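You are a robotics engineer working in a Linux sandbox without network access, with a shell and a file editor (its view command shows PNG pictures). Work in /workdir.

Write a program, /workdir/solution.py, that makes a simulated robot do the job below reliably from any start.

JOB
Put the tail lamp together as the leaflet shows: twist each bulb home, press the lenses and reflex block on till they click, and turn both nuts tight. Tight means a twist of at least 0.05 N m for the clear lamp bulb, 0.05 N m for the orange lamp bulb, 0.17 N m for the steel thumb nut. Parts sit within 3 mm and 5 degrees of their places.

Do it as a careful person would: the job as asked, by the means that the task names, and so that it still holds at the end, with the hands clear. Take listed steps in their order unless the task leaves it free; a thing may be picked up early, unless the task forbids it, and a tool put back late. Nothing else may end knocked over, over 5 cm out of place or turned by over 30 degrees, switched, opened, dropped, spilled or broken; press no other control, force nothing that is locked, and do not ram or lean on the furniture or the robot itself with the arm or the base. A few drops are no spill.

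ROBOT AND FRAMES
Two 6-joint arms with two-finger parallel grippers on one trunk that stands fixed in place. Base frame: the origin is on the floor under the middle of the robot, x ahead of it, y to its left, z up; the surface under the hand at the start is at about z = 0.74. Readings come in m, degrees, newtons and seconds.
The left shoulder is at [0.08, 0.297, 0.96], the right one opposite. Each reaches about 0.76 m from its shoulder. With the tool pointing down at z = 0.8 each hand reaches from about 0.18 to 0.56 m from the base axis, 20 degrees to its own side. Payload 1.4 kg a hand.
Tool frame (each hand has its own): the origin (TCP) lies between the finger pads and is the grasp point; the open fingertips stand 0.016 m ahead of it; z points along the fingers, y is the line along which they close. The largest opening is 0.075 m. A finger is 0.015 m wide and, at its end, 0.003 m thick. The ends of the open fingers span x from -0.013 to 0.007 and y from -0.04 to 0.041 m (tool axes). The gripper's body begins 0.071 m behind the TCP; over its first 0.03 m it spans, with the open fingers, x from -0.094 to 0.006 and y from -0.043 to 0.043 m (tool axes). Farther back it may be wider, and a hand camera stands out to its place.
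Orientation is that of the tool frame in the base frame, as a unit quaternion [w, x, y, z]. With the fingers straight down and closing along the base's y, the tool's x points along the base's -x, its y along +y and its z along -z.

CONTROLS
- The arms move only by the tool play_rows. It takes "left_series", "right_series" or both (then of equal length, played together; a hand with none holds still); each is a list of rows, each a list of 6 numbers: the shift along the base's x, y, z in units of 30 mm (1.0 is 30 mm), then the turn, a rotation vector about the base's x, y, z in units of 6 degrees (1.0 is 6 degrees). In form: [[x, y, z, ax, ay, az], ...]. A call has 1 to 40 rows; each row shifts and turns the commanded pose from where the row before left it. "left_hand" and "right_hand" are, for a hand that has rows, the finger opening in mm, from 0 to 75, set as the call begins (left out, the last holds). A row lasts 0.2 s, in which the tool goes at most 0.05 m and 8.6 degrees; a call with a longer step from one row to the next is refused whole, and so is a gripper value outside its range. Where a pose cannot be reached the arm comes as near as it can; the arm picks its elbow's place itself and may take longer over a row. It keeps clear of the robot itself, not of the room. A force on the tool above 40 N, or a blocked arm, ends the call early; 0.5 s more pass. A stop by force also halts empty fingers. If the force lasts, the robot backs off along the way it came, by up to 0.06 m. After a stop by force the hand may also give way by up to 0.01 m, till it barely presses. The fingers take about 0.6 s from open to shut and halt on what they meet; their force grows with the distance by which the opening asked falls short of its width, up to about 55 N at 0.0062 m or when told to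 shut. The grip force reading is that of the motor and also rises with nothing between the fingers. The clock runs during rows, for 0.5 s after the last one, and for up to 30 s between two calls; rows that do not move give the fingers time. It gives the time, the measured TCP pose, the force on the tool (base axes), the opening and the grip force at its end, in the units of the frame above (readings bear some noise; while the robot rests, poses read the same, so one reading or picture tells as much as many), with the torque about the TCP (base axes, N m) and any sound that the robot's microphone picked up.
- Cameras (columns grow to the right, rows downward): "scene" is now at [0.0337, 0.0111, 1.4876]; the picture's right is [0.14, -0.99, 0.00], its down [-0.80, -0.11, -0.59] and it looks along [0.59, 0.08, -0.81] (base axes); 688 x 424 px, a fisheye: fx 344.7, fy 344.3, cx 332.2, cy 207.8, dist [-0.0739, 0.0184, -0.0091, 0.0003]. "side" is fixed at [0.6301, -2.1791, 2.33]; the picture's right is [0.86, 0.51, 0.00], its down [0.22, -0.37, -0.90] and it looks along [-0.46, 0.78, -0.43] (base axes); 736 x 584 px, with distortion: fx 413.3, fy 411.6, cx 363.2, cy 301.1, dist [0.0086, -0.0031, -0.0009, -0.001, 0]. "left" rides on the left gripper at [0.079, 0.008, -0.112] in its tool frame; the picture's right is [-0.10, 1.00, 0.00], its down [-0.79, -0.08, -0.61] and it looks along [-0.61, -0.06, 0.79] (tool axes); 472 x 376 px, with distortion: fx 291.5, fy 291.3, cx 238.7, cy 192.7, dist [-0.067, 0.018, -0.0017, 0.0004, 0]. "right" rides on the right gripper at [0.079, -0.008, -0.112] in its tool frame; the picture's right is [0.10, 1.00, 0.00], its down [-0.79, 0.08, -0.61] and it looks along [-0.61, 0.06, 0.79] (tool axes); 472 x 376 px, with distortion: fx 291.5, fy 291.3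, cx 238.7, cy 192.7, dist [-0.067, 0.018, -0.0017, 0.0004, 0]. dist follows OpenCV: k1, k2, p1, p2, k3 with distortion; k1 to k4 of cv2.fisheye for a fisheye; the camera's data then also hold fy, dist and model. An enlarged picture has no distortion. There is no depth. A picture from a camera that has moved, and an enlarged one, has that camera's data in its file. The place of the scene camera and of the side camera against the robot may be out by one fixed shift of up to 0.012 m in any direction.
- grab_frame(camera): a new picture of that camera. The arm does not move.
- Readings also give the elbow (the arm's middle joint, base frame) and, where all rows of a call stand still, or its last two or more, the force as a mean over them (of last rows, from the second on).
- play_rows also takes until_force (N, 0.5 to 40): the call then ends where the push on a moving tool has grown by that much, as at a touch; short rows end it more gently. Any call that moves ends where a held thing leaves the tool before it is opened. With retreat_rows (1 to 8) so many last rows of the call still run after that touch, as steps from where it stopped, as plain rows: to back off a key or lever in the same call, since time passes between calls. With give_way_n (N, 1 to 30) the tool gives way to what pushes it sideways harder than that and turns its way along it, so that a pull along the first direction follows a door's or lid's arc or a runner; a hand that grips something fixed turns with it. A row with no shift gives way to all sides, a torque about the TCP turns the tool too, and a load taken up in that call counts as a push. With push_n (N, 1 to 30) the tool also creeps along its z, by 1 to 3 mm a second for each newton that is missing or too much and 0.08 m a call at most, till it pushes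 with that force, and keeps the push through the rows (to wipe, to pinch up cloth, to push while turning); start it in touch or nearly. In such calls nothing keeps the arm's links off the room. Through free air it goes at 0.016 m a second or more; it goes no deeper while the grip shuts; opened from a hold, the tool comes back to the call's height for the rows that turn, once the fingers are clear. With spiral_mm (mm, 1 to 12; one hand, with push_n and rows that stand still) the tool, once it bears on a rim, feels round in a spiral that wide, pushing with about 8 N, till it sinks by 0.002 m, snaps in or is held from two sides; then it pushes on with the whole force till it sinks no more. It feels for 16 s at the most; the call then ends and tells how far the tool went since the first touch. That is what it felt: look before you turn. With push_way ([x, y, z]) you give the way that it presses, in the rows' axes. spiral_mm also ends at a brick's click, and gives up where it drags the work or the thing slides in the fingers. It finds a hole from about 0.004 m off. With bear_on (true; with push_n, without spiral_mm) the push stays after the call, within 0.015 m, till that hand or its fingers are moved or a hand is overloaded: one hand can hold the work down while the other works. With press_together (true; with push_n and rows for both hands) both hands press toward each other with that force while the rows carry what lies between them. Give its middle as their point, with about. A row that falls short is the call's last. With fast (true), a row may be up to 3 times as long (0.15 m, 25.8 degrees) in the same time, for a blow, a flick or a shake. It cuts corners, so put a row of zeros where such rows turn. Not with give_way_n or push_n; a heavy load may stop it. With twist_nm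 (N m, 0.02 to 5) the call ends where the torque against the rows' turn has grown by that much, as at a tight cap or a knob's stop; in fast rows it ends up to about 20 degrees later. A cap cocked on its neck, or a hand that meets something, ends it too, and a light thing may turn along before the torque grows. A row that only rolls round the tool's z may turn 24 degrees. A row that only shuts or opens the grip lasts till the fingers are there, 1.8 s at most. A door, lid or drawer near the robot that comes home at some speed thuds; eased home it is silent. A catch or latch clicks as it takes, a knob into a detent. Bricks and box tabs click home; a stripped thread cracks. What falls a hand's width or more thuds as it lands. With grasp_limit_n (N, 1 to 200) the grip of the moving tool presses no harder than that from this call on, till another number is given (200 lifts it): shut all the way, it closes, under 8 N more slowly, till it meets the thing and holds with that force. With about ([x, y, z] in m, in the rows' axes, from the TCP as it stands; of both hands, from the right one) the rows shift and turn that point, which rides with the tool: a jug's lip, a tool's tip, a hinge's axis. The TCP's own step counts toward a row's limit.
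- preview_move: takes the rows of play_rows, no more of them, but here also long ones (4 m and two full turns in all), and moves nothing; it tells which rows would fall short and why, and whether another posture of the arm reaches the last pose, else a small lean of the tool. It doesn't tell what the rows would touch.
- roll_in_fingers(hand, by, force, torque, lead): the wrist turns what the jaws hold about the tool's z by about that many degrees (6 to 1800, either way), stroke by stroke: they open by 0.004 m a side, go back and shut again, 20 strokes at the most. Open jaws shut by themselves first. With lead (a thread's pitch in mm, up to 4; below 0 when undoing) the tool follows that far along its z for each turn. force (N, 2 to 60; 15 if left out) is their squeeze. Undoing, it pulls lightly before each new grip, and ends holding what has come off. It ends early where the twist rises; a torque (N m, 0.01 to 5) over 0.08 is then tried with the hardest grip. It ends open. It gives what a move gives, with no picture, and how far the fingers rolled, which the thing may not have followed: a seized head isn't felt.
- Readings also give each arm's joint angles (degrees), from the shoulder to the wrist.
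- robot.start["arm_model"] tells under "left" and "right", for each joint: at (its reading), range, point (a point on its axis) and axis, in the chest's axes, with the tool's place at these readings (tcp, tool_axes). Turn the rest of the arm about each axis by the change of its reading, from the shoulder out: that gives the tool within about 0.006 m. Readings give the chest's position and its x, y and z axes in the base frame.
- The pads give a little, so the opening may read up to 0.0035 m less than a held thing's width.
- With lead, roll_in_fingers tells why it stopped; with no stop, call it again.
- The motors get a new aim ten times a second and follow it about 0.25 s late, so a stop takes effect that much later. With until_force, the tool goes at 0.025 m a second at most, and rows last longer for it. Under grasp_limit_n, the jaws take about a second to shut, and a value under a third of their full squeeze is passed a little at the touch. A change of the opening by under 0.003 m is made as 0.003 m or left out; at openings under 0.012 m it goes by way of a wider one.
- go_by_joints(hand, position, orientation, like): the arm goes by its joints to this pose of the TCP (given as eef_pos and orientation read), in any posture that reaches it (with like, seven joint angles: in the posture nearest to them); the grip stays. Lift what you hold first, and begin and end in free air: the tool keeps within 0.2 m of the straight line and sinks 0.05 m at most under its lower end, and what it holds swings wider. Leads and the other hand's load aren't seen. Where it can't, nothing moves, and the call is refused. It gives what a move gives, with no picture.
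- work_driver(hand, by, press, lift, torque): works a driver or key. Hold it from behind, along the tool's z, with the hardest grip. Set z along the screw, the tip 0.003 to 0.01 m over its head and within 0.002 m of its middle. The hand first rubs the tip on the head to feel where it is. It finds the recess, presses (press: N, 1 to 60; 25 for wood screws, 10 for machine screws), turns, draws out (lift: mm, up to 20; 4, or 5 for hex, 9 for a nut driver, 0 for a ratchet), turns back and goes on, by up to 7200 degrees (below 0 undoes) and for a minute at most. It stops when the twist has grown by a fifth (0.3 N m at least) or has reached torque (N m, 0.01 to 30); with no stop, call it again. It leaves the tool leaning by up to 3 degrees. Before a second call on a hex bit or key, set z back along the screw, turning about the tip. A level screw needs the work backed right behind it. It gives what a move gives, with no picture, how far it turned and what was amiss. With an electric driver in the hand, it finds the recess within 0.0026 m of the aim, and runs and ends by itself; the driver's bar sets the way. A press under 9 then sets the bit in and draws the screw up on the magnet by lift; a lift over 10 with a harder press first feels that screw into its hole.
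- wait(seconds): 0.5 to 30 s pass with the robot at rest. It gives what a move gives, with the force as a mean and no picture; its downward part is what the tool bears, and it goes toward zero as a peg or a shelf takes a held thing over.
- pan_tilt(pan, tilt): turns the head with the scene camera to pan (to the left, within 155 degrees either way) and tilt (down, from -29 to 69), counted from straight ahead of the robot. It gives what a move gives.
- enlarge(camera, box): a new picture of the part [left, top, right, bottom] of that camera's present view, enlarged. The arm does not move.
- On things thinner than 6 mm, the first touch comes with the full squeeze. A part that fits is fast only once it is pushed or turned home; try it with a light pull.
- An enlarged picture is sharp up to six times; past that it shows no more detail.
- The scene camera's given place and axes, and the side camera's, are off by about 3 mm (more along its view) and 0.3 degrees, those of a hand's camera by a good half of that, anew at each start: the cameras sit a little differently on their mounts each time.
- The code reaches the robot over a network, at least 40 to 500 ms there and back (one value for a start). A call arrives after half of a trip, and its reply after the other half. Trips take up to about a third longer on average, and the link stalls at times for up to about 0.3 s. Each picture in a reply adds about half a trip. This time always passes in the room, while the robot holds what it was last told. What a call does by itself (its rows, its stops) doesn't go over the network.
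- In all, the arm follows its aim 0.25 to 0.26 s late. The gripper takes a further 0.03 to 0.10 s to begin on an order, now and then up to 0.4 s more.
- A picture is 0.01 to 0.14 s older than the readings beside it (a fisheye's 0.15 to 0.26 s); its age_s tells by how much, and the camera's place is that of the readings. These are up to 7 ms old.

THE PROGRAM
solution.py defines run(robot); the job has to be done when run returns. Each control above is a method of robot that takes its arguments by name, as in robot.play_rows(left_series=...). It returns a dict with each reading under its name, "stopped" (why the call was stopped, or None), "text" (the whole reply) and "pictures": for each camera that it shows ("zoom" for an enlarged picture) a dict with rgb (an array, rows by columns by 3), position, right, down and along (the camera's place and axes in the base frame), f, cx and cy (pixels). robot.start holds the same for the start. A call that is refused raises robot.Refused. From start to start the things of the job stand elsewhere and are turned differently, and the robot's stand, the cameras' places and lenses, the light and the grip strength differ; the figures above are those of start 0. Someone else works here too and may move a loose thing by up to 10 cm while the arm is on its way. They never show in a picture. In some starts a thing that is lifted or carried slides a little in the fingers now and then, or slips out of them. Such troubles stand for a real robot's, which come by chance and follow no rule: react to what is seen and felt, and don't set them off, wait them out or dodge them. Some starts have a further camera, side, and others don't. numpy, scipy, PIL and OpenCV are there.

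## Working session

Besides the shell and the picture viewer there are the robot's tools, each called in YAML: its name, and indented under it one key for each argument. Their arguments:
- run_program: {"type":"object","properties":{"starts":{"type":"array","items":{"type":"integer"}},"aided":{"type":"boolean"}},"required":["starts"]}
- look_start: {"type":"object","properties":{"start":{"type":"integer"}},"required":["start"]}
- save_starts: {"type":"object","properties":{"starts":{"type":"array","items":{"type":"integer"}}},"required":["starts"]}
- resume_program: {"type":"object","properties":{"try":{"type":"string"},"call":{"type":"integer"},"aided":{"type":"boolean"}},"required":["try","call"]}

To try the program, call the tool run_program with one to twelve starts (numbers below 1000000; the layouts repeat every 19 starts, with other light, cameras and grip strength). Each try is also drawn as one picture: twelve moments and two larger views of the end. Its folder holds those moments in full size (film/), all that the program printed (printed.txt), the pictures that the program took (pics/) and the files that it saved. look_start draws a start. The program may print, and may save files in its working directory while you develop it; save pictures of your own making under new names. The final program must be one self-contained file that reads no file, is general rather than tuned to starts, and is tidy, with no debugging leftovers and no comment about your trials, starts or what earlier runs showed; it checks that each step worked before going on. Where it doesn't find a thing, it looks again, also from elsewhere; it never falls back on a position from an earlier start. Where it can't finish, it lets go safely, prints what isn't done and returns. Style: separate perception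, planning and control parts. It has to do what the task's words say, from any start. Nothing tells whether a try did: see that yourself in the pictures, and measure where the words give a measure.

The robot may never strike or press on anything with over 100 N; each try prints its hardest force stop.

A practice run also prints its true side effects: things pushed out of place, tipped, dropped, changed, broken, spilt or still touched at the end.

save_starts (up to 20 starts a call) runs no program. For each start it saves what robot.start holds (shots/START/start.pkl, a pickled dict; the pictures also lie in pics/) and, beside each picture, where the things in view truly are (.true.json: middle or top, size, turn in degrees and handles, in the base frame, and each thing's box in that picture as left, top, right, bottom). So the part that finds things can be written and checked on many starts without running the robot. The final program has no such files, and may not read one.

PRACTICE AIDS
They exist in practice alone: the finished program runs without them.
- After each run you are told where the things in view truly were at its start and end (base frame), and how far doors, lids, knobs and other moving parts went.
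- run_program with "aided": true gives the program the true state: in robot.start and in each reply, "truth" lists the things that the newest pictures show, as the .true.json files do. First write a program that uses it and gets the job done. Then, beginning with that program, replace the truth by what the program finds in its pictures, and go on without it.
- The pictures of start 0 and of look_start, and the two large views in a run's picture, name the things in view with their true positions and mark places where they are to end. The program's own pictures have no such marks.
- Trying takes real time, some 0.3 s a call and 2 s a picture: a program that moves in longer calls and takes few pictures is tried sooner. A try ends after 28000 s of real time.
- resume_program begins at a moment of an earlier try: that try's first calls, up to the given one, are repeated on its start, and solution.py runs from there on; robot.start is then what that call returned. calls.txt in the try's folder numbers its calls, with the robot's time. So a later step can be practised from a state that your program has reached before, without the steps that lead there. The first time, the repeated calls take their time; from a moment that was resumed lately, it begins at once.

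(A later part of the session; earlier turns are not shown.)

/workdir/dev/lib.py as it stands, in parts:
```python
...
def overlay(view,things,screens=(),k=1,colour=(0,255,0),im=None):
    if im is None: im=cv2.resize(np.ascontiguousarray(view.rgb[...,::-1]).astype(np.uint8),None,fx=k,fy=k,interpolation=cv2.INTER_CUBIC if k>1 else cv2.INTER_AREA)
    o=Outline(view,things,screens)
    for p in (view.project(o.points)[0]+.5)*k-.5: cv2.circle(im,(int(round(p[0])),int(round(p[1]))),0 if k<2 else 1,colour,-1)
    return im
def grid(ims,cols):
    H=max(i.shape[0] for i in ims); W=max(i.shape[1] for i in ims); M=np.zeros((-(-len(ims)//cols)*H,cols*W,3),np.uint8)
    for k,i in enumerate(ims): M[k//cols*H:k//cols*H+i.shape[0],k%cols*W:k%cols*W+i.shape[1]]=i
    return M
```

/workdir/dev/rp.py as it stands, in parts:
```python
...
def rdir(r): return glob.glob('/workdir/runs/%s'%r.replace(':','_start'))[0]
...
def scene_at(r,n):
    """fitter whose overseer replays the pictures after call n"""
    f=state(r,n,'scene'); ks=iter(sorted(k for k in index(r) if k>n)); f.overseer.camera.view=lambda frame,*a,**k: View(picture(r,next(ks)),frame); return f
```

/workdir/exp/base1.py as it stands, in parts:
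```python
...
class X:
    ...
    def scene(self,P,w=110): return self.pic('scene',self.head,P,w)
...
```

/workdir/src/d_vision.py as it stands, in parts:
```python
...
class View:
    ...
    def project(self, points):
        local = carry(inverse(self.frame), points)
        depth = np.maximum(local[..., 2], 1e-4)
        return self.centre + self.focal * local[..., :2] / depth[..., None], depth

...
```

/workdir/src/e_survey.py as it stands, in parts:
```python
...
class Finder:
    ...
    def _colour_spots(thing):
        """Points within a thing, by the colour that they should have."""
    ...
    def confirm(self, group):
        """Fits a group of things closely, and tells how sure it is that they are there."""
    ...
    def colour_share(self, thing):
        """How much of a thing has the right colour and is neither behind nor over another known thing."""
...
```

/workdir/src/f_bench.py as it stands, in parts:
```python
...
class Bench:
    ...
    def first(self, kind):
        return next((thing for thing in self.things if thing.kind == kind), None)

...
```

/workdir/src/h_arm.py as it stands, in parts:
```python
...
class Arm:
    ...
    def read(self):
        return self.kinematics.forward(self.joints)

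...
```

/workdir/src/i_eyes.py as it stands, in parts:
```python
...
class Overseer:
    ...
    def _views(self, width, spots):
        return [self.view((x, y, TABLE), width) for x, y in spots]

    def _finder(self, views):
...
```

run_program:
  starts: [232,233,234,235,236,237,238,239,243,248,250,257]
  aided: true

```text
start 232: the program ran to its end; ended at 1889 s after 1255 calls; force stops 0; side effects: none; picture: runs/049_start232/film.png
truly, at the start (base frame, m): lamp back plate middle [0.536, 0.027, 0.758], turned -93.0 degrees; lamp reflector middle [0.389, 0.268, 0.751], turned 94.0 degrees; lamp reflector middle [0.538, 0.359, 0.751], turned -110.0 degrees; lamp reflector middle [0.407, 0.446, 0.751], turned 51.0 degrees; lamp reflector middle [0.631, 0.369, 0.751], turned -127.0 degrees; lamp rim middle [0.656, 0.047, 0.746], turned -93.0 degrees; clear lamp bulb middle [0.443, -0.043, 0.751], turned 88.0 degrees; orange lamp bulb middle [0.48, 0.077, 0.751], turned -12.0 degrees; clear lamp bulb middle [0.358, -0.163, 0.751], turned -137.0 degrees; clear lamp bulb middle [0.584, 0.27, 0.751], turned -86.0 degrees; red lens middle [0.522, -0.318, 0.769], turned 42.0 degrees; orange lens middle [0.447, -0.216, 0.769], turned 152.0 degrees; clear lens middle [0.417, -0.305, 0.769], turned -9.0 degrees; red lens middle [0.667, -0.356, 0.769], turned 104.0 degrees; red reflex block middle [0.556, -0.214, 0.753], turned 139.0 degrees; steel thumb nut middle [0.472, 0.459, 0.748], turned 40.0 degrees
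truly, at the end (base frame, m): lamp back plate middle [0.528, 0.038, 0.758], turned -104.0 degrees; lamp reflector middle [0.54, 0.085, 0.769], turned 51.0 degrees; lamp reflector middle [0.524, 0.023, 0.769], turned -173.0 degrees; lamp reflector middle [0.554, 0.146, 0.769], turned -3.0 degrees; lamp reflector middle [0.509, -0.04, 0.769], turned 171.0 degrees; lamp rim middle [0.528, 0.038, 0.758], turned -104.0 degrees; clear lamp bulb middle [0.509, -0.04, 0.782], turned 76.0 degrees; orange lamp bulb middle [0.539, 0.085, 0.782], turned 105.0 degrees; clear lamp bulb middle [0.524, 0.023, 0.782], turned 123.0 degrees; red lens middle [0.509, -0.04, 0.781], turned 76.0 degrees; orange lens middle [0.539, 0.085, 0.781], turned 166.0 degrees; clear lens middle [0.524, 0.023, 0.781], turned 76.0 degrees; red lens middle [0.555, 0.147, 0.781], turned 166.0 degrees; red reflex block middle [0.497, -0.085, 0.765], turned -104.0 degrees; steel thumb nut middle [0.488, -0.125, 0.772], turned -42.0 degrees; steel thumb nut middle [0.568, 0.201, 0.772], turned -174.0 degrees

start 233: the program ran to its end; ended at 1998 s after 1247 calls; force stops 0; side effects: none; picture: runs/049_start233/film.png
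truly, at the start (base frame, m): lamp back plate middle [0.543, 0.058, 0.758], turned -92.0 degrees; lamp reflector middle [0.423, 0.366, 0.751], turned -100.0 degrees; lamp reflector middle [0.374, 0.24, 0.751], turned -98.0 degrees; lamp reflector middle [0.566, 0.383, 0.751], turned 176.0 degrees; lamp reflector middle [0.668, 0.443, 0.751], turned -16.0 degrees; lamp rim middle [0.677, 0.058, 0.746], turned -97.0 degrees; clear lamp bulb middle [0.679, 0.315, 0.751], turned 139.0 degrees; orange lamp bulb middle [0.454, 0.238, 0.751], turned -90.0 degrees; clear lamp bulb middle [0.43, -0.03, 0.751], turned 146.0 degrees; clear lamp bulb middle [0.368, 0.153, 0.751], turned 162.0 degrees; red lens middle [0.627, -0.278, 0.769], turned -115.0 degrees; orange lens middle [0.46, -0.183, 0.769], turned -96.0 degrees; clear lens middle [0.436, -0.315, 0.769], turned 92.0 degrees; red lens middle [0.645, -0.407, 0.769], turned 4.0 degrees; red reflex block middle [0.431, -0.105, 0.753], turned 106.0 degrees; steel thumb nut middle [0.6, 0.299, 0.748], turned -37.0 degrees
truly, at the end (base frame, m): lamp back plate middle [0.533, 0.064, 0.758], turned -104.0 degrees; lamp reflector middle [0.544, 0.111, 0.769], turned -163.0 degrees; lamp reflector middle [0.559, 0.173, 0.769], turned -114.0 degrees; lamp reflector middle [0.528, 0.049, 0.769], turned 112.0 degrees; lamp reflector middle [0.514, -0.014, 0.769], turned -89.0 degrees; lamp rim middle [0.533, 0.064, 0.758], turned -104.0 degrees; clear lamp bulb middle [0.529, 0.049, 0.782], turned 18.0 degrees; orange lamp bulb middle [0.544, 0.111, 0.782], turned 133.0 degrees; clear lamp bulb middle [0.514, -0.014, 0.782], turned 74.0 degrees; red lens middle [0.514, -0.014, 0.781], turned -14.0 degrees; orange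 lens middle [0.544, 0.111, 0.781], turned -14.0 degrees; clear lens middle [0.529, 0.049, 0.781], turned 166.0 degrees; red lens middle [0.559, 0.173, 0.781], turned 76.0 degrees; red reflex block middle [0.502, -0.059, 0.765], turned -104.0 degrees; steel thumb nut middle [0.493, -0.099, 0.772], turned -96.0 degrees; steel thumb nut middle [0.573, 0.227, 0.772], turned -168.0 degrees

start 234: the program ran to its end; ended at 2035 s after 1145 calls; force stops 0; side effects: none; picture: runs/049_start234/film.png
truly, at the start (base frame, m): lamp back plate middle [0.535, -0.05, 0.758], turned -90.0 degrees; lamp reflector middle [0.374, 0.003, 0.751], turned -5.0 degrees; lamp reflector middle [0.468, 0.242, 0.751], turned 72.0 degrees; lamp reflector middle [0.333, 0.129, 0.751], turned 46.0 degrees; lamp reflector middle [0.413, 0.32, 0.751], turned 18.0 degrees; lamp rim middle [0.649, -0.001, 0.746], turned 89.0 degrees; clear lamp bulb middle [0.346, -0.179, 0.751], turned -22.0 degrees; orange lamp bulb middle [0.448, -0.132, 0.751], turned -94.0 degrees; clear lamp bulb middle [0.383, -0.149, 0.751], turned -144.0 degrees; clear lamp bulb middle [0.407, 0.141, 0.751], turned -151.0 degrees; red lens middle [0.412, -0.325, 0.769], turned 17.0 degrees; orange lens middle [0.677, -0.322, 0.769], turned -1.0 degrees; clear lens middle [0.503, -0.285, 0.769], turned 100.0 degrees; red lens middle [0.616, -0.45, 0.769], turned 11.0 degrees; red reflex block middle [0.441, -0.209, 0.753], turned -99.0 degrees; steel thumb nut middle [0.385, 0.389, 0.748], turned -72.0 degrees
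truly, at the end (base frame, m): lamp back plate middle [0.521, -0.042, 0.758], turned -96.0 degrees; lamp reflector middle [0.514, -0.122, 0.769], turned -29.0 degrees; lamp reflector middle [0.532, 0.069, 0.769], turned 42.0 degrees; lamp reflector middle [0.519, -0.058, 0.769], turned 20.0 degrees; lamp reflector middle [0.525, 0.005, 0.769], turned -27.0 degrees; lamp rim middle [0.521, -0.043, 0.758], turned -96.0 degrees; clear lamp bulb middle [0.513, -0.122, 0.782], turned 56.0 degrees; orange lamp bulb middle [0.526, 0.006, 0.782], turned 34.0 degrees; clear lamp bulb middle [0.532, 0.069, 0.782], turned 1.0 degrees; clear lamp bulb middle [0.52, -0.058, 0.782], turned 62.0 degrees; red lens middle [0.513, -0.122, 0.781], turned 84.0 degrees; orange lens middle [0.526, 0.005, 0.781], turned 84.0 degrees; clear lens middle [0.52, -0.058, 0.781], turned 84.0 degrees; red lens middle [0.532, 0.069, 0.781], turned -6.0 degrees; red reflex block middle [0.509, -0.169, 0.765], turned -96.0 degrees; steel thumb nut middle [0.538, 0.125, 0.772], turned 27.0 degrees

start 235: the program ran to its end; ended at 2094 s after 1291 calls; force stops 0; side effects: none; picture: runs/049_start235/film.png
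truly, at the start (base frame, m): lamp back plate middle [0.519, 0.019, 0.758], turned -95.0 degrees; lamp reflector middle [0.424, 0.372, 0.751], turned -3.0 degrees; lamp reflector middle [0.364, 0.071, 0.751], turned -22.0 degrees; lamp reflector middle [0.54, 0.361, 0.751], turned 33.0 degrees; lamp reflector middle [0.358, 0.194, 0.751], turned 82.0 degrees; lamp rim middle [0.658, 0.008, 0.746], turned -87.0 degrees; clear lamp bulb middle [0.51, 0.25, 0.751], turned -32.0 degrees; orange lamp bulb middle [0.374, -0.319, 0.751], turned -114.0 degrees; clear lamp bulb middle [0.366, -0.242, 0.751], turned -153.0 degrees; clear lamp bulb middle [0.389, -0.078, 0.751], turned 174.0 degrees; red lens middle [0.473, -0.245, 0.769], turned -46.0 degrees; orange lens middle [0.574, -0.231, 0.769], turned 8.0 degrees; clear lens middle [0.492, -0.37, 0.769], turned 70.0 degrees; red lens middle [0.675, -0.319, 0.769], turned -170.0 degrees; red reflex block middle [0.378, -0.456, 0.753], turned -163.0 degrees; steel thumb nut middle [0.691, 0.282, 0.748], turned 176.0 degrees
truly, at the end (base frame, m): lamp back plate middle [0.515, 0.023, 0.758], turned -98.0 degrees; lamp reflector middle [0.521, 0.071, 0.769], turned -61.0 degrees; lamp reflector middle [0.504, -0.057, 0.769], turned -50.0 degrees; lamp reflector middle [0.512, 0.007, 0.769], turned -15.0 degrees; lamp reflector middle [0.531, 0.133, 0.769], turned 85.0 degrees; lamp rim middle [0.515, 0.023, 0.758], turned -98.0 degrees; clear lamp bulb middle [0.53, 0.134, 0.782], turned 25.0 degrees; orange lamp bulb middle [0.521, 0.07, 0.782], turned -171.0 degrees; clear lamp bulb middle [0.504, -0.056, 0.782], turned 141.0 degrees; clear lamp bulb middle [0.512, 0.007, 0.782], turned 92.0 degrees; red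 lens middle [0.504, -0.056, 0.781], turned -8.0 degrees; orange lens middle [0.521, 0.07, 0.781], turned -98.0 degrees; clear lens middle [0.512, 0.007, 0.781], turned 82.0 degrees; red lens middle [0.53, 0.134, 0.781], turned -8.0 degrees; red reflex block middle [0.497, -0.103, 0.765], turned -98.0 degrees; steel thumb nut middle [0.491, -0.143, 0.772], turned 108.0 degrees

start 236: the program ran to its end; ended at 2569 s after 1350 calls; force stops 0; side effects: none; picture: runs/049_start236/film.png
truly, at the start (base frame, m): lamp back plate middle [0.592, -0.05, 0.758], turned -91.0 degrees; lamp reflector middle [0.569, 0.211, 0.751], turned -16.0 degrees; lamp reflector middle [0.427, -0.092, 0.751], turned -161.0 degrees; lamp reflector middle [0.451, 0.338, 0.751], turned 26.0 degrees; lamp reflector middle [0.408, 0.032, 0.751], turned -172.0 degrees; lamp rim middle [0.727, -0.067, 0.746], turned -87.0 degrees; clear lamp bulb middle [0.445, -0.316, 0.751], turned 177.0 degrees; orange lamp bulb middle [0.498, 0.22, 0.751], turned 129.0 degrees; clear lamp bulb middle [0.676, 0.17, 0.751], turned -22.0 degrees; clear lamp bulb middle [0.498, 0.13, 0.751], turned 150.0 degrees; red lens middle [0.577, -0.498, 0.769], turned -38.0 degrees; orange lens middle [0.468, -0.43, 0.769], turned 16.0 degrees; clear lens middle [0.565, -0.316, 0.769], turned -92.0 degrees; red lens middle [0.447, -0.204, 0.769], turned -69.0 degrees; red reflex block middle [0.641, -0.314, 0.753], turned -9.0 degrees; steel thumb nut middle [0.434, 0.116, 0.748], turned 98.0 degrees
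truly, at the end (base frame, m): lamp back plate middle [0.545, -0.057, 0.758], turned -105.0 degrees; lamp reflector middle [0.558, -0.01, 0.769], turned -71.0 degrees; lamp reflector middle [0.524, -0.134, 0.769], turned 175.0 degrees; lamp reflector middle [0.574, 0.051, 0.769], turned -25.0 degrees; lamp reflector middle [0.541, -0.072, 0.769], turned 163.0 degrees; lamp rim middle [0.544, -0.057, 0.758], turned -105.0 degrees; clear lamp bulb middle [0.54, -0.072, 0.782], turned 84.0 degrees; orange lamp bulb middle [0.557, -0.01, 0.782], turned 149.0 degrees; clear lamp bulb middle [0.574, 0.051, 0.782], turned 17.0 degrees; clear lamp bulb middle [0.524, -0.134, 0.782], turned 65.0 degrees; red lens middle [0.574, 0.051, 0.781], turned 75.0 degrees; orange lens middle [0.557, -0.01, 0.781], turned 75.0 degrees; clear lens middle [0.54, -0.072, 0.781], turned -105.0 degrees; red lens middle [0.524, -0.134, 0.781], turned -16.0 degrees; red reflex block middle [0.511, -0.179, 0.765], turned 75.0 degrees; steel thumb nut middle [0.589, 0.105, 0.772], turned -155.0 degrees

start 237: the program ran to its end; ended at 2392 s after 1493 calls; force stops 0; side effects: none; picture: runs/049_start237/film.png
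truly, at the start (base frame, m): lamp back plate middle [0.597, -0.007, 0.758], turned -87.0 degrees; lamp reflector middle [0.514, 0.426, 0.751], turned -18.0 degrees; lamp reflector middle [0.723, 0.332, 0.751], turned -135.0 degrees; lamp reflector middle [0.567, 0.311, 0.751], turned 59.0 degrees; lamp rim middle [0.7, 0.0, 0.746], turned -90.0 degrees; clear lamp bulb middle [0.428, 0.066, 0.751], turned -160.0 degrees; orange lamp bulb middle [0.459, -0.046, 0.751], turned -122.0 degrees; clear lamp bulb middle [0.44, 0.187, 0.751], turned -65.0 degrees; clear lamp bulb middle [0.444, 0.354, 0.751], turned -34.0 degrees; red lens middle [0.52, -0.311, 0.769], turned 68.0 degrees; orange lens middle [0.488, -0.217, 0.769], turned 122.0 degrees; clear lens middle [0.462, -0.4, 0.769], turned 107.0 degrees; red lens middle [0.638, -0.252, 0.769], turned 38.0 degrees; red reflex block middle [0.489, -0.107, 0.753], turned -52.0 degrees; steel thumb nut middle [0.492, 0.193, 0.748], turned -74.0 degrees; steel thumb nut middle [0.519, 0.043, 0.748], turned -80.0 degrees
truly, at the end (base frame, m): lamp back plate middle [0.557, -0.018, 0.758], turned -97.0 degrees; lamp reflector middle [0.57, 0.094, 0.769], turned -60.0 degrees; lamp reflector middle [0.547, -0.098, 0.769], turned 168.0 degrees; lamp reflector middle [0.555, -0.034, 0.769], turned 97.0 degrees; lamp reflector middle [0.562, 0.029, 0.769], turned 8.0 degrees; lamp rim middle [0.556, -0.018, 0.758], turned -97.0 degrees; clear lamp bulb middle [0.547, -0.098, 0.782], turned -159.0 degrees; orange lamp bulb middle [0.562, 0.03, 0.782], turned -39.0 degrees; clear lamp bulb middle [0.57, 0.093, 0.782], turned 10.0 degrees; clear lamp bulb middle [0.555, -0.034, 0.782], turned 83.0 degrees; red lens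 middle [0.547, -0.098, 0.781], turned 173.0 degrees; orange lens middle [0.562, 0.03, 0.781], turned 173.0 degrees; clear lens middle [0.555, -0.034, 0.781], turned 83.0 degrees; red lens middle [0.57, 0.093, 0.781], turned 83.0 degrees; red reflex block middle [0.542, -0.144, 0.765], turned 83.0 degrees; steel thumb nut middle [0.576, 0.149, 0.772], turned -178.0 degrees
Mishap: the lens slipped out of the fingers.
Mishap: the lens does not go into its seat.

start 238: the program ran to its end; ended at 3002 s after 1686 calls; force stops 0; side effects: none; picture: runs/049_start238/film.png
truly, at the start (base frame, m): lamp back plate middle [0.58, -0.018, 0.758], turned -46.0 degrees; lamp reflector middle [0.351, 0.162, 0.751], turned 50.0 degrees; lamp reflector middle [0.186, 0.153, 0.751], turned 133.0 degrees; lamp reflector middle [0.295, 0.253, 0.751], turned -20.0 degrees; lamp reflector middle [0.351, -0.04, 0.751], turned 31.0 degrees; lamp rim middle [0.618, 0.085, 0.746], turned -46.0 degrees; clear lamp bulb middle [0.561, -0.29, 0.75], turned -75.0 degrees; orange lamp bulb middle [0.291, 0.086, 0.751], turned -146.0 degrees; clear lamp bulb middle [0.413, -0.074, 0.751], turned 127.0 degrees; clear lamp bulb middle [0.305, 0.018, 0.751], turned 163.0 degrees; red lens middle [0.791, -0.149, 0.769], turned 13.0 degrees; orange lens middle [0.63, -0.239, 0.769], turned 152.0 degrees; clear lens middle [0.538, -0.185, 0.769], turned 152.0 degrees; red lens middle [0.743, -0.278, 0.769], turned -120.0 degrees; red reflex block middle [0.72, -0.383, 0.753], turned 46.0 degrees; steel thumb nut middle [0.434, 0.263, 0.748], turned -34.0 degrees
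truly, at the end (base frame, m): lamp back plate middle [0.416, 0.138, 0.758], turned -57.0 degrees; lamp reflector middle [0.355, 0.232, 0.769], turned 42.0 degrees; lamp reflector middle [0.39, 0.178, 0.769], turned -39.0 degrees; lamp reflector middle [0.425, 0.125, 0.769], turned 54.0 degrees; lamp rim middle [0.417, 0.138, 0.758], turned -57.0 degrees; clear lamp bulb middle [0.356, 0.232, 0.782], turned 177.0 degrees; orange lamp bulb middle [0.39, 0.179, 0.782], turned -178.0 degrees; clear lamp bulb middle [0.46, 0.071, 0.782], turned -138.0 degrees; clear lamp bulb middle [0.425, 0.125, 0.782], turned 162.0 degrees; red lens middle [0.46, 0.071, 0.781], turned 123.0 degrees; orange lens middle [0.39, 0.179, 0.781], turned -147.0 degrees; clear lens middle [0.425, 0.125, 0.781], turned -147.0 degrees; red lens middle [0.356, 0.232, 0.781], turned -57.0 degrees; red reflex block middle [0.486, 0.032, 0.765], turned 123.0 degrees; steel thumb nut middle [0.325, 0.279, 0.772], turned 26.0 degrees; steel thumb nut middle [0.508, -0.003, 0.772], turned -55.0 degrees
Mishap: something is in the left hand's way.
Mishap: something is in the right hand's way.
Mishap: something is in the right hand's way.
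Mishap: the lens slipped out of the fingers.
Mishap: the lens slipped out of the fingers.
Mishap: the block cannot be brought to its place with this grip.

start 239: the program ran to its end; ended at 2075 s after 1117 calls; force stops 0; side effects: none; picture: runs/049_start239/film.png
truly, at the start (base frame, m): lamp back plate middle [0.445, -0.256, 0.758], turned -89.0 degrees; lamp reflector middle [0.456, 0.119, 0.751], turned -81.0 degrees; lamp reflector middle [0.272, 0.04, 0.751], turned 76.0 degrees; lamp reflector middle [0.475, 0.013, 0.751], turned 90.0 degrees; lamp reflector middle [0.562, 0.048, 0.751], turned 171.0 degrees; lamp rim middle [0.558, -0.282, 0.746], turned -86.0 degrees; clear lamp bulb middle [0.383, -0.023, 0.751], turned -99.0 degrees; orange lamp bulb middle [0.342, -0.393, 0.751], turned -170.0 degrees; clear lamp bulb middle [0.544, -0.056, 0.751], turned -14.0 degrees; clear lamp bulb middle [0.291, -0.142, 0.751], turned -161.0 degrees; red lens middle [0.346, -0.465, 0.769], turned 5.0 degrees; orange lens middle [0.677, -0.422, 0.769], turned 105.0 degrees; clear lens middle [0.366, -0.613, 0.769], turned 38.0 degrees; red lens middle [0.265, -0.359, 0.769], turned 6.0 degrees; red reflex block middle [0.526, -0.579, 0.753], turned -31.0 degrees; steel thumb nut middle [0.353, 0.169, 0.748], turned -12.0 degrees
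truly, at the end (base frame, m): lamp back plate middle [0.444, -0.255, 0.758], turned -92.0 degrees; lamp reflector middle [0.442, -0.335, 0.769], turned -174.0 degrees; lamp reflector middle [0.444, -0.271, 0.769], turned 15.0 degrees; lamp reflector middle [0.445, -0.207, 0.769], turned 87.0 degrees; lamp reflector middle [0.447, -0.143, 0.769], turned 148.0 degrees; lamp rim middle [0.444, -0.255, 0.758], turned -91.0 degrees; clear lamp bulb middle [0.444, -0.271, 0.782], turned 163.0 degrees; clear lamp bulb middle [0.447, -0.143, 0.782], turned 53.0 degrees; clear lamp bulb middle [0.442, -0.335, 0.782], turned -171.0 degrees; red lens middle [0.447, -0.143, 0.781], turned 88.0 degrees; orange lens middle [0.445, -0.207, 0.781], turned 178.0 degrees; clear lens middle [0.444, -0.271, 0.781], turned 88.0 degrees; red lens middle [0.442, -0.335, 0.781], turned -92.0 degrees; red reflex block middle [0.441, -0.382, 0.765], turned 88.0 degrees; steel thumb nut middle [0.449, -0.087, 0.772], turned -90.0 degrees; steel thumb nut middle [0.439, -0.423, 0.772], turned 158.0 degrees

start 243: the program ran to its end; ended at 1728 s after 1148 calls; force stops 0; side effects: none; picture: runs/049_start243/film.png
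truly, at the start (base frame, m): lamp back plate middle [0.448, -0.239, 0.758], turned -94.0 degrees; lamp reflector middle [0.365, 0.068, 0.751], turned -1.0 degrees; lamp reflector middle [0.294, 0.182, 0.751], turned -74.0 degrees; lamp reflector middle [0.493, 0.145, 0.751], turned 9.0 degrees; lamp reflector middle [0.49, 0.05, 0.751], turned 146.0 degrees; lamp rim middle [0.561, -0.312, 0.746], turned -88.0 degrees; clear lamp bulb middle [0.361, -0.329, 0.751], turned 47.0 degrees; orange lamp bulb middle [0.302, -0.076, 0.751], turned 139.0 degrees; clear lamp bulb middle [0.272, -0.149, 0.751], turned 79.0 degrees; clear lamp bulb middle [0.363, 0.134, 0.751], turned 173.0 degrees; red lens middle [0.35, -0.651, 0.769], turned -91.0 degrees; orange lens middle [0.273, -0.354, 0.769], turned 125.0 degrees; clear lens middle [0.436, -0.532, 0.769], turned -63.0 degrees; red lens middle [0.574, -0.561, 0.769], turned -165.0 degrees; red reflex block middle [0.289, -0.246, 0.753], turned -32.0 degrees; steel thumb nut middle [0.579, -0.046, 0.748], turned 34.0 degrees
truly, at the end (base frame, m): lamp back plate middle [0.44, -0.234, 0.758], turned -97.0 degrees; lamp reflector middle [0.43, -0.314, 0.769], turned -58.0 degrees; lamp reflector middle [0.447, -0.187, 0.769], turned -122.0 degrees; lamp reflector middle [0.455, -0.124, 0.769], turned -19.0 degrees; lamp reflector middle [0.438, -0.25, 0.769], turned 138.0 degrees; lamp rim middle [0.44, -0.234, 0.758], turned -97.0 degrees; clear lamp bulb middle [0.455, -0.123, 0.782], turned 39.0 degrees; red lens middle [0.455, -0.123, 0.781], turned 82.0 degrees; orange lens middle [0.446, -0.187, 0.781], turned 173.0 degrees; clear lens middle [0.438, -0.25, 0.781], turned 82.0 degrees; red lens middle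 [0.43, -0.314, 0.781], turned -98.0 degrees; red reflex block middle [0.424, -0.36, 0.765], turned -98.0 degrees; steel thumb nut middle [0.419, -0.401, 0.772], turned -18.0 degrees; steel thumb nut middle [0.462, -0.068, 0.772], turned -50.0 degrees

start 248: the program ran to its end; ended at 2031 s after 1235 calls; force stops 0; side effects: none; picture: runs/049_start248/film.png
truly, at the start (base frame, m): lamp back plate middle [0.532, -0.02, 0.758], turned -90.0 degrees; lamp reflector middle [0.373, 0.093, 0.751], turned -57.0 degrees; lamp reflector middle [0.419, 0.292, 0.751], turned 114.0 degrees; lamp reflector middle [0.672, 0.253, 0.751], turned 114.0 degrees; lamp reflector middle [0.687, 0.399, 0.751], turned 97.0 degrees; lamp rim middle [0.638, 0.011, 0.746], turned -92.0 degrees; clear lamp bulb middle [0.451, -0.212, 0.751], turned 155.0 degrees; orange lamp bulb middle [0.371, -0.205, 0.751], turned -162.0 degrees; clear lamp bulb middle [0.376, 0.198, 0.751], turned -174.0 degrees; clear lamp bulb middle [0.503, 0.285, 0.751], turned -98.0 degrees; red lens middle [0.604, -0.344, 0.769], turned -19.0 degrees; orange lens middle [0.456, -0.29, 0.769], turned -86.0 degrees; clear lens middle [0.446, -0.416, 0.769], turned 56.0 degrees; red lens middle [0.659, -0.254, 0.769], turned 102.0 degrees; red reflex block middle [0.402, -0.092, 0.753], turned 118.0 degrees; steel thumb nut middle [0.538, 0.225, 0.748], turned -67.0 degrees
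truly, at the end (base frame, m): lamp back plate middle [0.523, -0.011, 0.758], turned -96.0 degrees; lamp reflector middle [0.515, -0.09, 0.769], turned -92.0 degrees; lamp reflector middle [0.535, 0.1, 0.769], turned 76.0 degrees; lamp reflector middle [0.528, 0.037, 0.769], turned 59.0 degrees; lamp reflector middle [0.521, -0.027, 0.769], turned 20.0 degrees; lamp rim middle [0.523, -0.011, 0.758], turned -96.0 degrees; clear lamp bulb middle [0.514, -0.09, 0.782], turned -146.0 degrees; orange lamp bulb middle [0.528, 0.037, 0.782], turned 153.0 degrees; clear lamp bulb middle [0.521, -0.026, 0.782], turned 19.0 degrees; clear lamp bulb middle [0.535, 0.101, 0.782], turned 1.0 degrees; red lens middle [0.514, -0.09, 0.781], turned 84.0 degrees; orange lens middle [0.528, 0.037, 0.781], turned -6.0 degrees; clear lens middle [0.521, -0.026, 0.781], turned 84.0 degrees; red lens middle [0.535, 0.101, 0.781], turned -96.0 degrees; red reflex block middle [0.509, -0.137, 0.765], turned 83.0 degrees; steel thumb nut middle [0.505, -0.178, 0.772], turned -144.0 degrees

start 250: the program ran to its end; ended at 539 s after 534 calls; force stops 0; side effects: none; picture: runs/049_start250/film.png
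truly, at the start (base frame, m): lamp back plate middle [0.589, -0.036, 0.758], turned -91.0 degrees; lamp reflector middle [0.498, 0.299, 0.751], turned 47.0 degrees; lamp reflector middle [0.497, 0.165, 0.751], turned -77.0 degrees; lamp reflector middle [0.648, 0.296, 0.751], turned -92.0 degrees; lamp reflector middle [0.43, 0.055, 0.751], turned -60.0 degrees; lamp rim middle [0.705, -0.023, 0.746], turned -88.0 degrees; clear lamp bulb middle [0.428, -0.274, 0.751], turned 161.0 degrees; orange lamp bulb middle [0.732, -0.259, 0.751], turned 72.0 degrees; clear lamp bulb middle [0.395, -0.132, 0.751], turned -164.0 degrees; clear lamp bulb middle [0.401, -0.05, 0.751], turned 157.0 degrees; red lens middle [0.549, -0.42, 0.769], turned -120.0 degrees; orange lens middle [0.546, -0.321, 0.769], turned -172.0 degrees; clear lens middle [0.431, -0.498, 0.769], turned 44.0 degrees; red lens middle [0.685, -0.35, 0.769], turned -59.0 degrees; red reflex block middle [0.487, -0.158, 0.753], turned -147.0 degrees; steel thumb nut middle [0.568, 0.366, 0.748], turned 123.0 degrees
truly, at the end (base frame, m): lamp back plate middle [0.556, -0.055, 0.758], turned -91.0 degrees; lamp reflector middle [0.557, 0.057, 0.769], turned 27.0 degrees; lamp reflector middle [0.556, -0.008, 0.769], turned -98.0 degrees; lamp reflector middle [0.555, -0.071, 0.769], turned -153.0 degrees; lamp reflector middle [0.554, -0.135, 0.769], turned -80.0 degrees; lamp rim middle [0.705, -0.023, 0.746], turned -88.0 degrees; clear lamp bulb middle [0.428, -0.274, 0.751], turned 161.0 degrees; orange lamp bulb middle [0.479, -0.056, 0.768], turned 149.0 degrees; clear lamp bulb middle [0.395, -0.133, 0.751], turned -163.0 degrees; clear lamp bulb middle [0.401, -0.05, 0.751], turned 156.0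 degrees; red lens middle [0.549, -0.42, 0.769], turned -120.0 degrees; orange lens middle [0.513, -0.498, 0.769], turned 165.0 degrees; clear lens middle [0.431, -0.498, 0.769], turned 44.0 degrees; red lens middle [0.685, -0.35, 0.769], turned -59.0 degrees; red reflex block middle [0.437, -0.374, 0.753], turned 165.0 degrees; steel thumb nut middle [0.568, 0.366, 0.748], turned 123.0 degrees
Mishap: no part for the TURN bulb is in sight and in reach.
Mishap: no part for the TURN bulb is in sight and in reach.
Mishap: no part for the TURN bulb is in sight and in reach.
Mishap: no part for the TURN bulb is in sight and in reach.
Mishap: no part for the TURN bulb is in sight and in reach.
Mishap: no part for the TURN bulb is in sight and in reach.
Mishap: no part for the TURN bulb is in sight and in reach.
Mishap: no part for the TURN bulb is in sight and in reach.
Mishap: no part for the TURN bulb is in sight and in reach.
Mishap: no part for the TURN bulb is in sight and in reach.
Mishap: no part for the TURN bulb is in sight and in reach.
Mishap: no part for the TURN bulb is in sight and in reach.
Mishap: no part for the TURN bulb is in sight and in reach.

start 257: the program ran to its end; ended at 2512 s after 1464 calls; force stops 0; side effects: none; picture: runs/049_start257/film.png
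truly, at the start (base frame, m): lamp back plate middle [0.58, -0.018, 0.758], turned -46.0 degrees; lamp reflector middle [0.351, 0.162, 0.751], turned 50.0 degrees; lamp reflector middle [0.186, 0.153, 0.751], turned 133.0 degrees; lamp reflector middle [0.295, 0.253, 0.751], turned -20.0 degrees; lamp reflector middle [0.351, -0.04, 0.751], turned 31.0 degrees; lamp rim middle [0.618, 0.085, 0.746], turned -46.0 degrees; clear lamp bulb middle [0.561, -0.29, 0.75], turned -75.0 degrees; orange lamp bulb middle [0.291, 0.086, 0.751], turned -146.0 degrees; clear lamp bulb middle [0.413, -0.074, 0.751], turned 127.0 degrees; clear lamp bulb middle [0.305, 0.018, 0.751], turned 163.0 degrees; red lens middle [0.791, -0.149, 0.769], turned 13.0 degrees; orange lens middle [0.63, -0.239, 0.769], turned 152.0 degrees; clear lens middle [0.538, -0.185, 0.769], turned 152.0 degrees; red lens middle [0.743, -0.278, 0.769], turned -120.0 degrees; red reflex block middle [0.72, -0.383, 0.753], turned 46.0 degrees; steel thumb nut middle [0.434, 0.263, 0.748], turned -34.0 degrees
truly, at the end (base frame, m): lamp back plate middle [0.414, 0.136, 0.758], turned -61.0 degrees; lamp reflector middle [0.359, 0.234, 0.769], turned 57.0 degrees; lamp reflector middle [0.39, 0.178, 0.769], turned -41.0 degrees; lamp reflector middle [0.421, 0.123, 0.769], turned 48.0 degrees; lamp rim middle [0.414, 0.136, 0.758], turned -61.0 degrees; clear lamp bulb middle [0.359, 0.234, 0.782], turned -16.0 degrees; orange lamp bulb middle [0.39, 0.178, 0.782], turned 152.0 degrees; clear lamp bulb middle [0.453, 0.067, 0.782], turned -131.0 degrees; clear lamp bulb middle [0.421, 0.123, 0.782], turned 168.0 degrees; red lens middle [0.359, 0.234, 0.781], turned 29.0 degrees; orange lens middle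 [0.39, 0.178, 0.781], turned -151.0 degrees; clear lens middle [0.421, 0.123, 0.781], turned -150.0 degrees; red lens middle [0.453, 0.067, 0.781], turned 29.0 degrees; red reflex block middle [0.476, 0.026, 0.765], turned -61.0 degrees; steel thumb nut middle [0.331, 0.283, 0.772], turned -9.0 degrees; steel thumb nut middle [0.496, -0.01, 0.772], turned -78.0 degrees
Mishap: the block does not show where it should be.
Mishap: the block cannot be brought to its place with this grip.
Mishap: the nut may have been moved.
```

```bash
cd /workdir && dev/brief 049
```

```text
== 049_start232 673 Rrim 35>35 m.s..s..s.. END 1255 t=1889 undone 0 real 2110 cpu 131
== 049_start233 END 1247 t=1998 undone 0 real 2125 cpu 113
== 049_start234 949 drag F:nut END 1145 t=2035 undone 0 real 2129 cpu 98
== 049_start235 END 1291 t=2094 undone 0 real 2382 cpu 111
== 049_start236 210 Lbul 40>-40 m. twT F:len END 1350 t=2568 undone 0 real 2704 cpu 109
== 049_start237 539 Rlen 50>50(549 stopped in row 3 (right hand): the held) **549 the lens slipped out of the fingers** |706 Llen 60>60 m. m.s..s..s..s..s..s. **840 the lens does not go into its seat** END 1493 t=2392 undone 0 real 2549 cpu 125
== 049_start238 223 Lbul 40>-40 m **250 something is in the left hand's way** F:bul |705 Rlen 65>65t **714 something is in the right hand's way** F:len |729 Rlen 65>65t **740 something is in the right hand's way** |747 Rlen 65>65t(759 stopped in row 6 (right hand): the held) **759 the lens slipped out of the fingers** F:len |798 Llen 10>10(810 stopped in row 11 (left hand): the held) **810 the lens slipped out of the fingers** F:len |902 Lblo 10>10 **917 the block cannot be brought to its place with this grip** END 1686 t=3002 undone 0 real 3070 cpu 234
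== 049_start239 END 1117 t=2075 undone 0 real 2316 cpu 149
== 049_start243 END 1148 t=1728 undone 0 real 1937 cpu 123
== 049_start248 END 1235 t=2031 undone 0 real 2185 cpu 104
== 049_start250 232 Rbul 50>-30k m. F:bul missbulb missbulb **287 no part for the TURN bulb is in sight and in reach** missbulb missbulb **306 no part for the TURN bulb is in sight and in reach** missbulb missbulb **325 no part for the TURN bulb is in sight and in reach** missbulb missbulb **344 no part for the TURN bulb is in sight and in reach** missbulb missbulb **363 no part for the TURN bulb is in sight and in reach** missbulb missbulb **382 no part for the TURN bulb is in sight and in reach** missbulb missbulb **401 no part for the TURN bulb is in sight and in reach** missbulb missbulb **420 no part for the TURN bulb is in sight and in reach** missbulb missbulb **439 no part for the TURN bulb is in sight and in reach** missbulb missbulb **458 no part for the TURN bulb is in sight and in reach** missbulb missbulb **477 no part for the TURN bulb is in sight and in reach** missbulb missbulb **496 no part for the TURN bulb is in sight and in reach** missbulb missbulb **515 no part for the TURN bulb is in sight and in reach** missbulb missbulb **534 no part for the TURN bulb is in sight and in reach** END 534 t=536 undone 12 real 699 cpu 65
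== 049_start257 801 Rblo 35>35 F:blo **803 the block does not show where it should be** |816 Rblo 35>35 **825 the block cannot be brought to its place with this grip** |944 Lnut -5>-5 **947 the nut may have been moved** END 1464 t=2512 undone 0 real 2734 cpu 184
```

```bash
cd /workdir && W=190 dev/lg 049:250 230 290; ls runs/049_start250/st | grep scene | tail -32 | head -8; cat > /tmp/t.py <<'E'
exec(open('/workdir/dev/rp.py').read())
r='049:250'
n=[int(os.path.basename(p)[:4]) for p in sorted(glob.glob(rdir(r)+'/st/*scene.pkl'))]; n=[k for k in n if k>240][0]
f=scene_at(r,n); O=f.overseer; b=f.bench; t=[t for t in b.things if (t.kind,t.colour)==('bulb','orange')][0]
ims=[]
for spec in (O.COARSE,O.FINE):
    F=O._finder(O._views(*spec)); fr=t.frame.copy(); print(t.middle*1e3,F.confirm([t]),F.colour_share(t),t.middle*1e3, b.first('rack').middle*1e3)
    for name,p in F._colour_spots(t).items():
        u,v=np.round(F.chart.project(p)[0]).astype(int).T; print(name,F.chart.tints[name][v,u].round(1))
    u,v=F.chart.project(t.middle)[0].astype(int); k=5
    im=overlay(F.chart,b.things,[],k); raw=overlay(F.chart,[],[],k)
    ims+=[x[(v-45)*k:(v+45)*k,(u-50)*k:(u+50)*k] for x in (raw,im)]; t.frame=fr
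cv2.imwrite('view/a.png',grid(ims,2))
E
python /tmp/t.py
```

```text
232 take_stock calls 2 missing [] head [36. -4.1 1473.5] real 351 cpu 30
232 PICK right orange bulb [734.8 -264.3 751.3] lean 50 > -30 rack's hole cost 14.0 q [2.5 73.7 50.7 6. 5.9 -4.8]
234 locate r bulb x1 sup 0.90/0.73 n103 [-1.3 0.1 -0.5] [0. -0.1 -0.1] slide [-0. 0. 0. -0.9] 
236 locate r bulb x1 sup 0.93/0.81 n102 [-0. -1.1 -0.5] [-0.1 -0. 0.1] slide [0.3 0. 0. 1.1] 
236 close_in -> [-0.1 -0. 27.7] [0. 0.4 -0.7]
238 locate r bulb x1 sup 0.97/0.98 n96 [-0.1 -0.4 0.2] [0. -0.1 -0.] slide [0.3 -0.1 0. 0.] 
240 locate r bulb x1 sup 0.97/0.97 n98 [-0.1 0.2 0.6] [-0.1 -0. -0.1] slide [0.4 0. 0. 0.3] 
242 locate r bulb x1 sup 0.96/0.93 n98 [0. -1.7 0.3] [0.1 -0.1 -0.1] slide [0.2 0.2 0. 0.] 
242 close_in -> [-0.6 -1.2 -0.3] [-0.2 -0.1 -0.7]
245 inspect bulb x1 sup 0.94 [-0.5 0.2 -1.] [-0.6 -1.3 -0.3] op 23.8 T[200.9 178.5 33.] tilt 80 est[201.7 178.9 35.7] 
245 INSERT right rack's hole
247 locate r rack x1 sup 0.85/0.95 n35 [-0. 0.9 -0.8] [0.1 0.2 0.1] slide [0.3 0.2 0. 0.1] 
248 inspect bulb x1 sup 0.87 [0. -0.1 -0.] [0.1 -0.3 0.1] op 23.8 T[3.4 -78. 56.] tilt 1 est[2.4 -77.3 56.3] 
248 close_in -> [-1.8 1.8 32.4] [0.5 0.3 0.1]
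248 _PASS_MOUTH right
250 locate r rack x1 sup 0.86/0.95 n38 [0.1 0.8 -1.] [-0.2 0.1 0.1] slide [0.2 -0. 0. -0.1] 
252 locate r rack x1 sup 0.86/0.95 n41 [0.3 0.9 0.4] [-0.1 -0.1 0.] slide [0.1 -0.1 0. -0.] 
254 locate r rack x1 sup 0.84/0.91 n21 [-0.5 -1.8 0.3] [-0.1 -0. -0.1] slide [-0.1 -0. 0. 0.1] 
256 locate r rack x1 sup 0.85/0.93 n25 [0. -0.7 -0.4] [-0. 0. -0.] slide [-0.1 0.2 0. 0.1] 
256 close_in -> [2. -0.7 2.9] [0.3 0.2 0.2]
258 locate r rack x1 sup 0.86/0.95 n39 [0.2 0.9 0.2] [0.2 -0. 0.] slide [0. 0. 0. 0.] 
259 inspect bulb x1 sup 0.93 [0. 0.1 -0.] [-0. -0. -0.] op 23.8 T[2.3 -76. 32.] tilt 0 est[1.9 -75.9 32.5] 
261 locate r rack x1 sup 0.88/0.96 n44 [-0.4 -0.3 0.1] [-0. 0. -0.] slide [-0.1 0. 0. 0.] 
276 FORGET orange bulb [482.1 -63.1 767.9]
276 take_stock calls 10 missing [('bulb', 'orange')] head [36. -4.1 1473.5] real 412 cpu 36
287 look_anew calls 11 missing [('bulb', 'orange')] head [39.4 34.1 1487.4] real 427 cpu 37
287 MISHAP no part for the TURN bulb is in sight and in reach
0145_scene.pkl
0175_scene.pkl
0207_scene.pkl
0230_scene.pkl
0266_scene.pkl
0276_scene.pkl
0287_scene.pkl
0295_scene.pkl
[483.5 -62.  767.9] 0.00018025687560926077 8.61853186506778e-05 [482.7 -62.8 767.9] [483.1   4.  746.7]
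brass [0. 0. 0. 0. 0. 0. 0. 0. 0. 0. 0. 0. 0. 0. 0. 0. 0. 0. 0. 0.]
orange [1.  1.  1.  1.  1.  1.  1.  1.  1.  1.  1.  1.  1.  1.  1.  1.  1.  1.  1.  1.  0.7 0.7]
[483.5 -62.  767.9] 0.07251355574171767 0.03393634408712387 [482.2 -63.1 767.9] [483.1   4.  746.7]
brass [0.  0.  0.  0.2 0.5 0.  0.  0.  0.  0.  0.  0.  0.  0.  0.  0.  0.  0.  0.  0. ]
orange [1.  1.  1.  1.  1.  1.  1.  1.  1.  1.  1.  1.  1.  1.  1.  1.  1.  1.  1.  1.  0.3 0.5]
```

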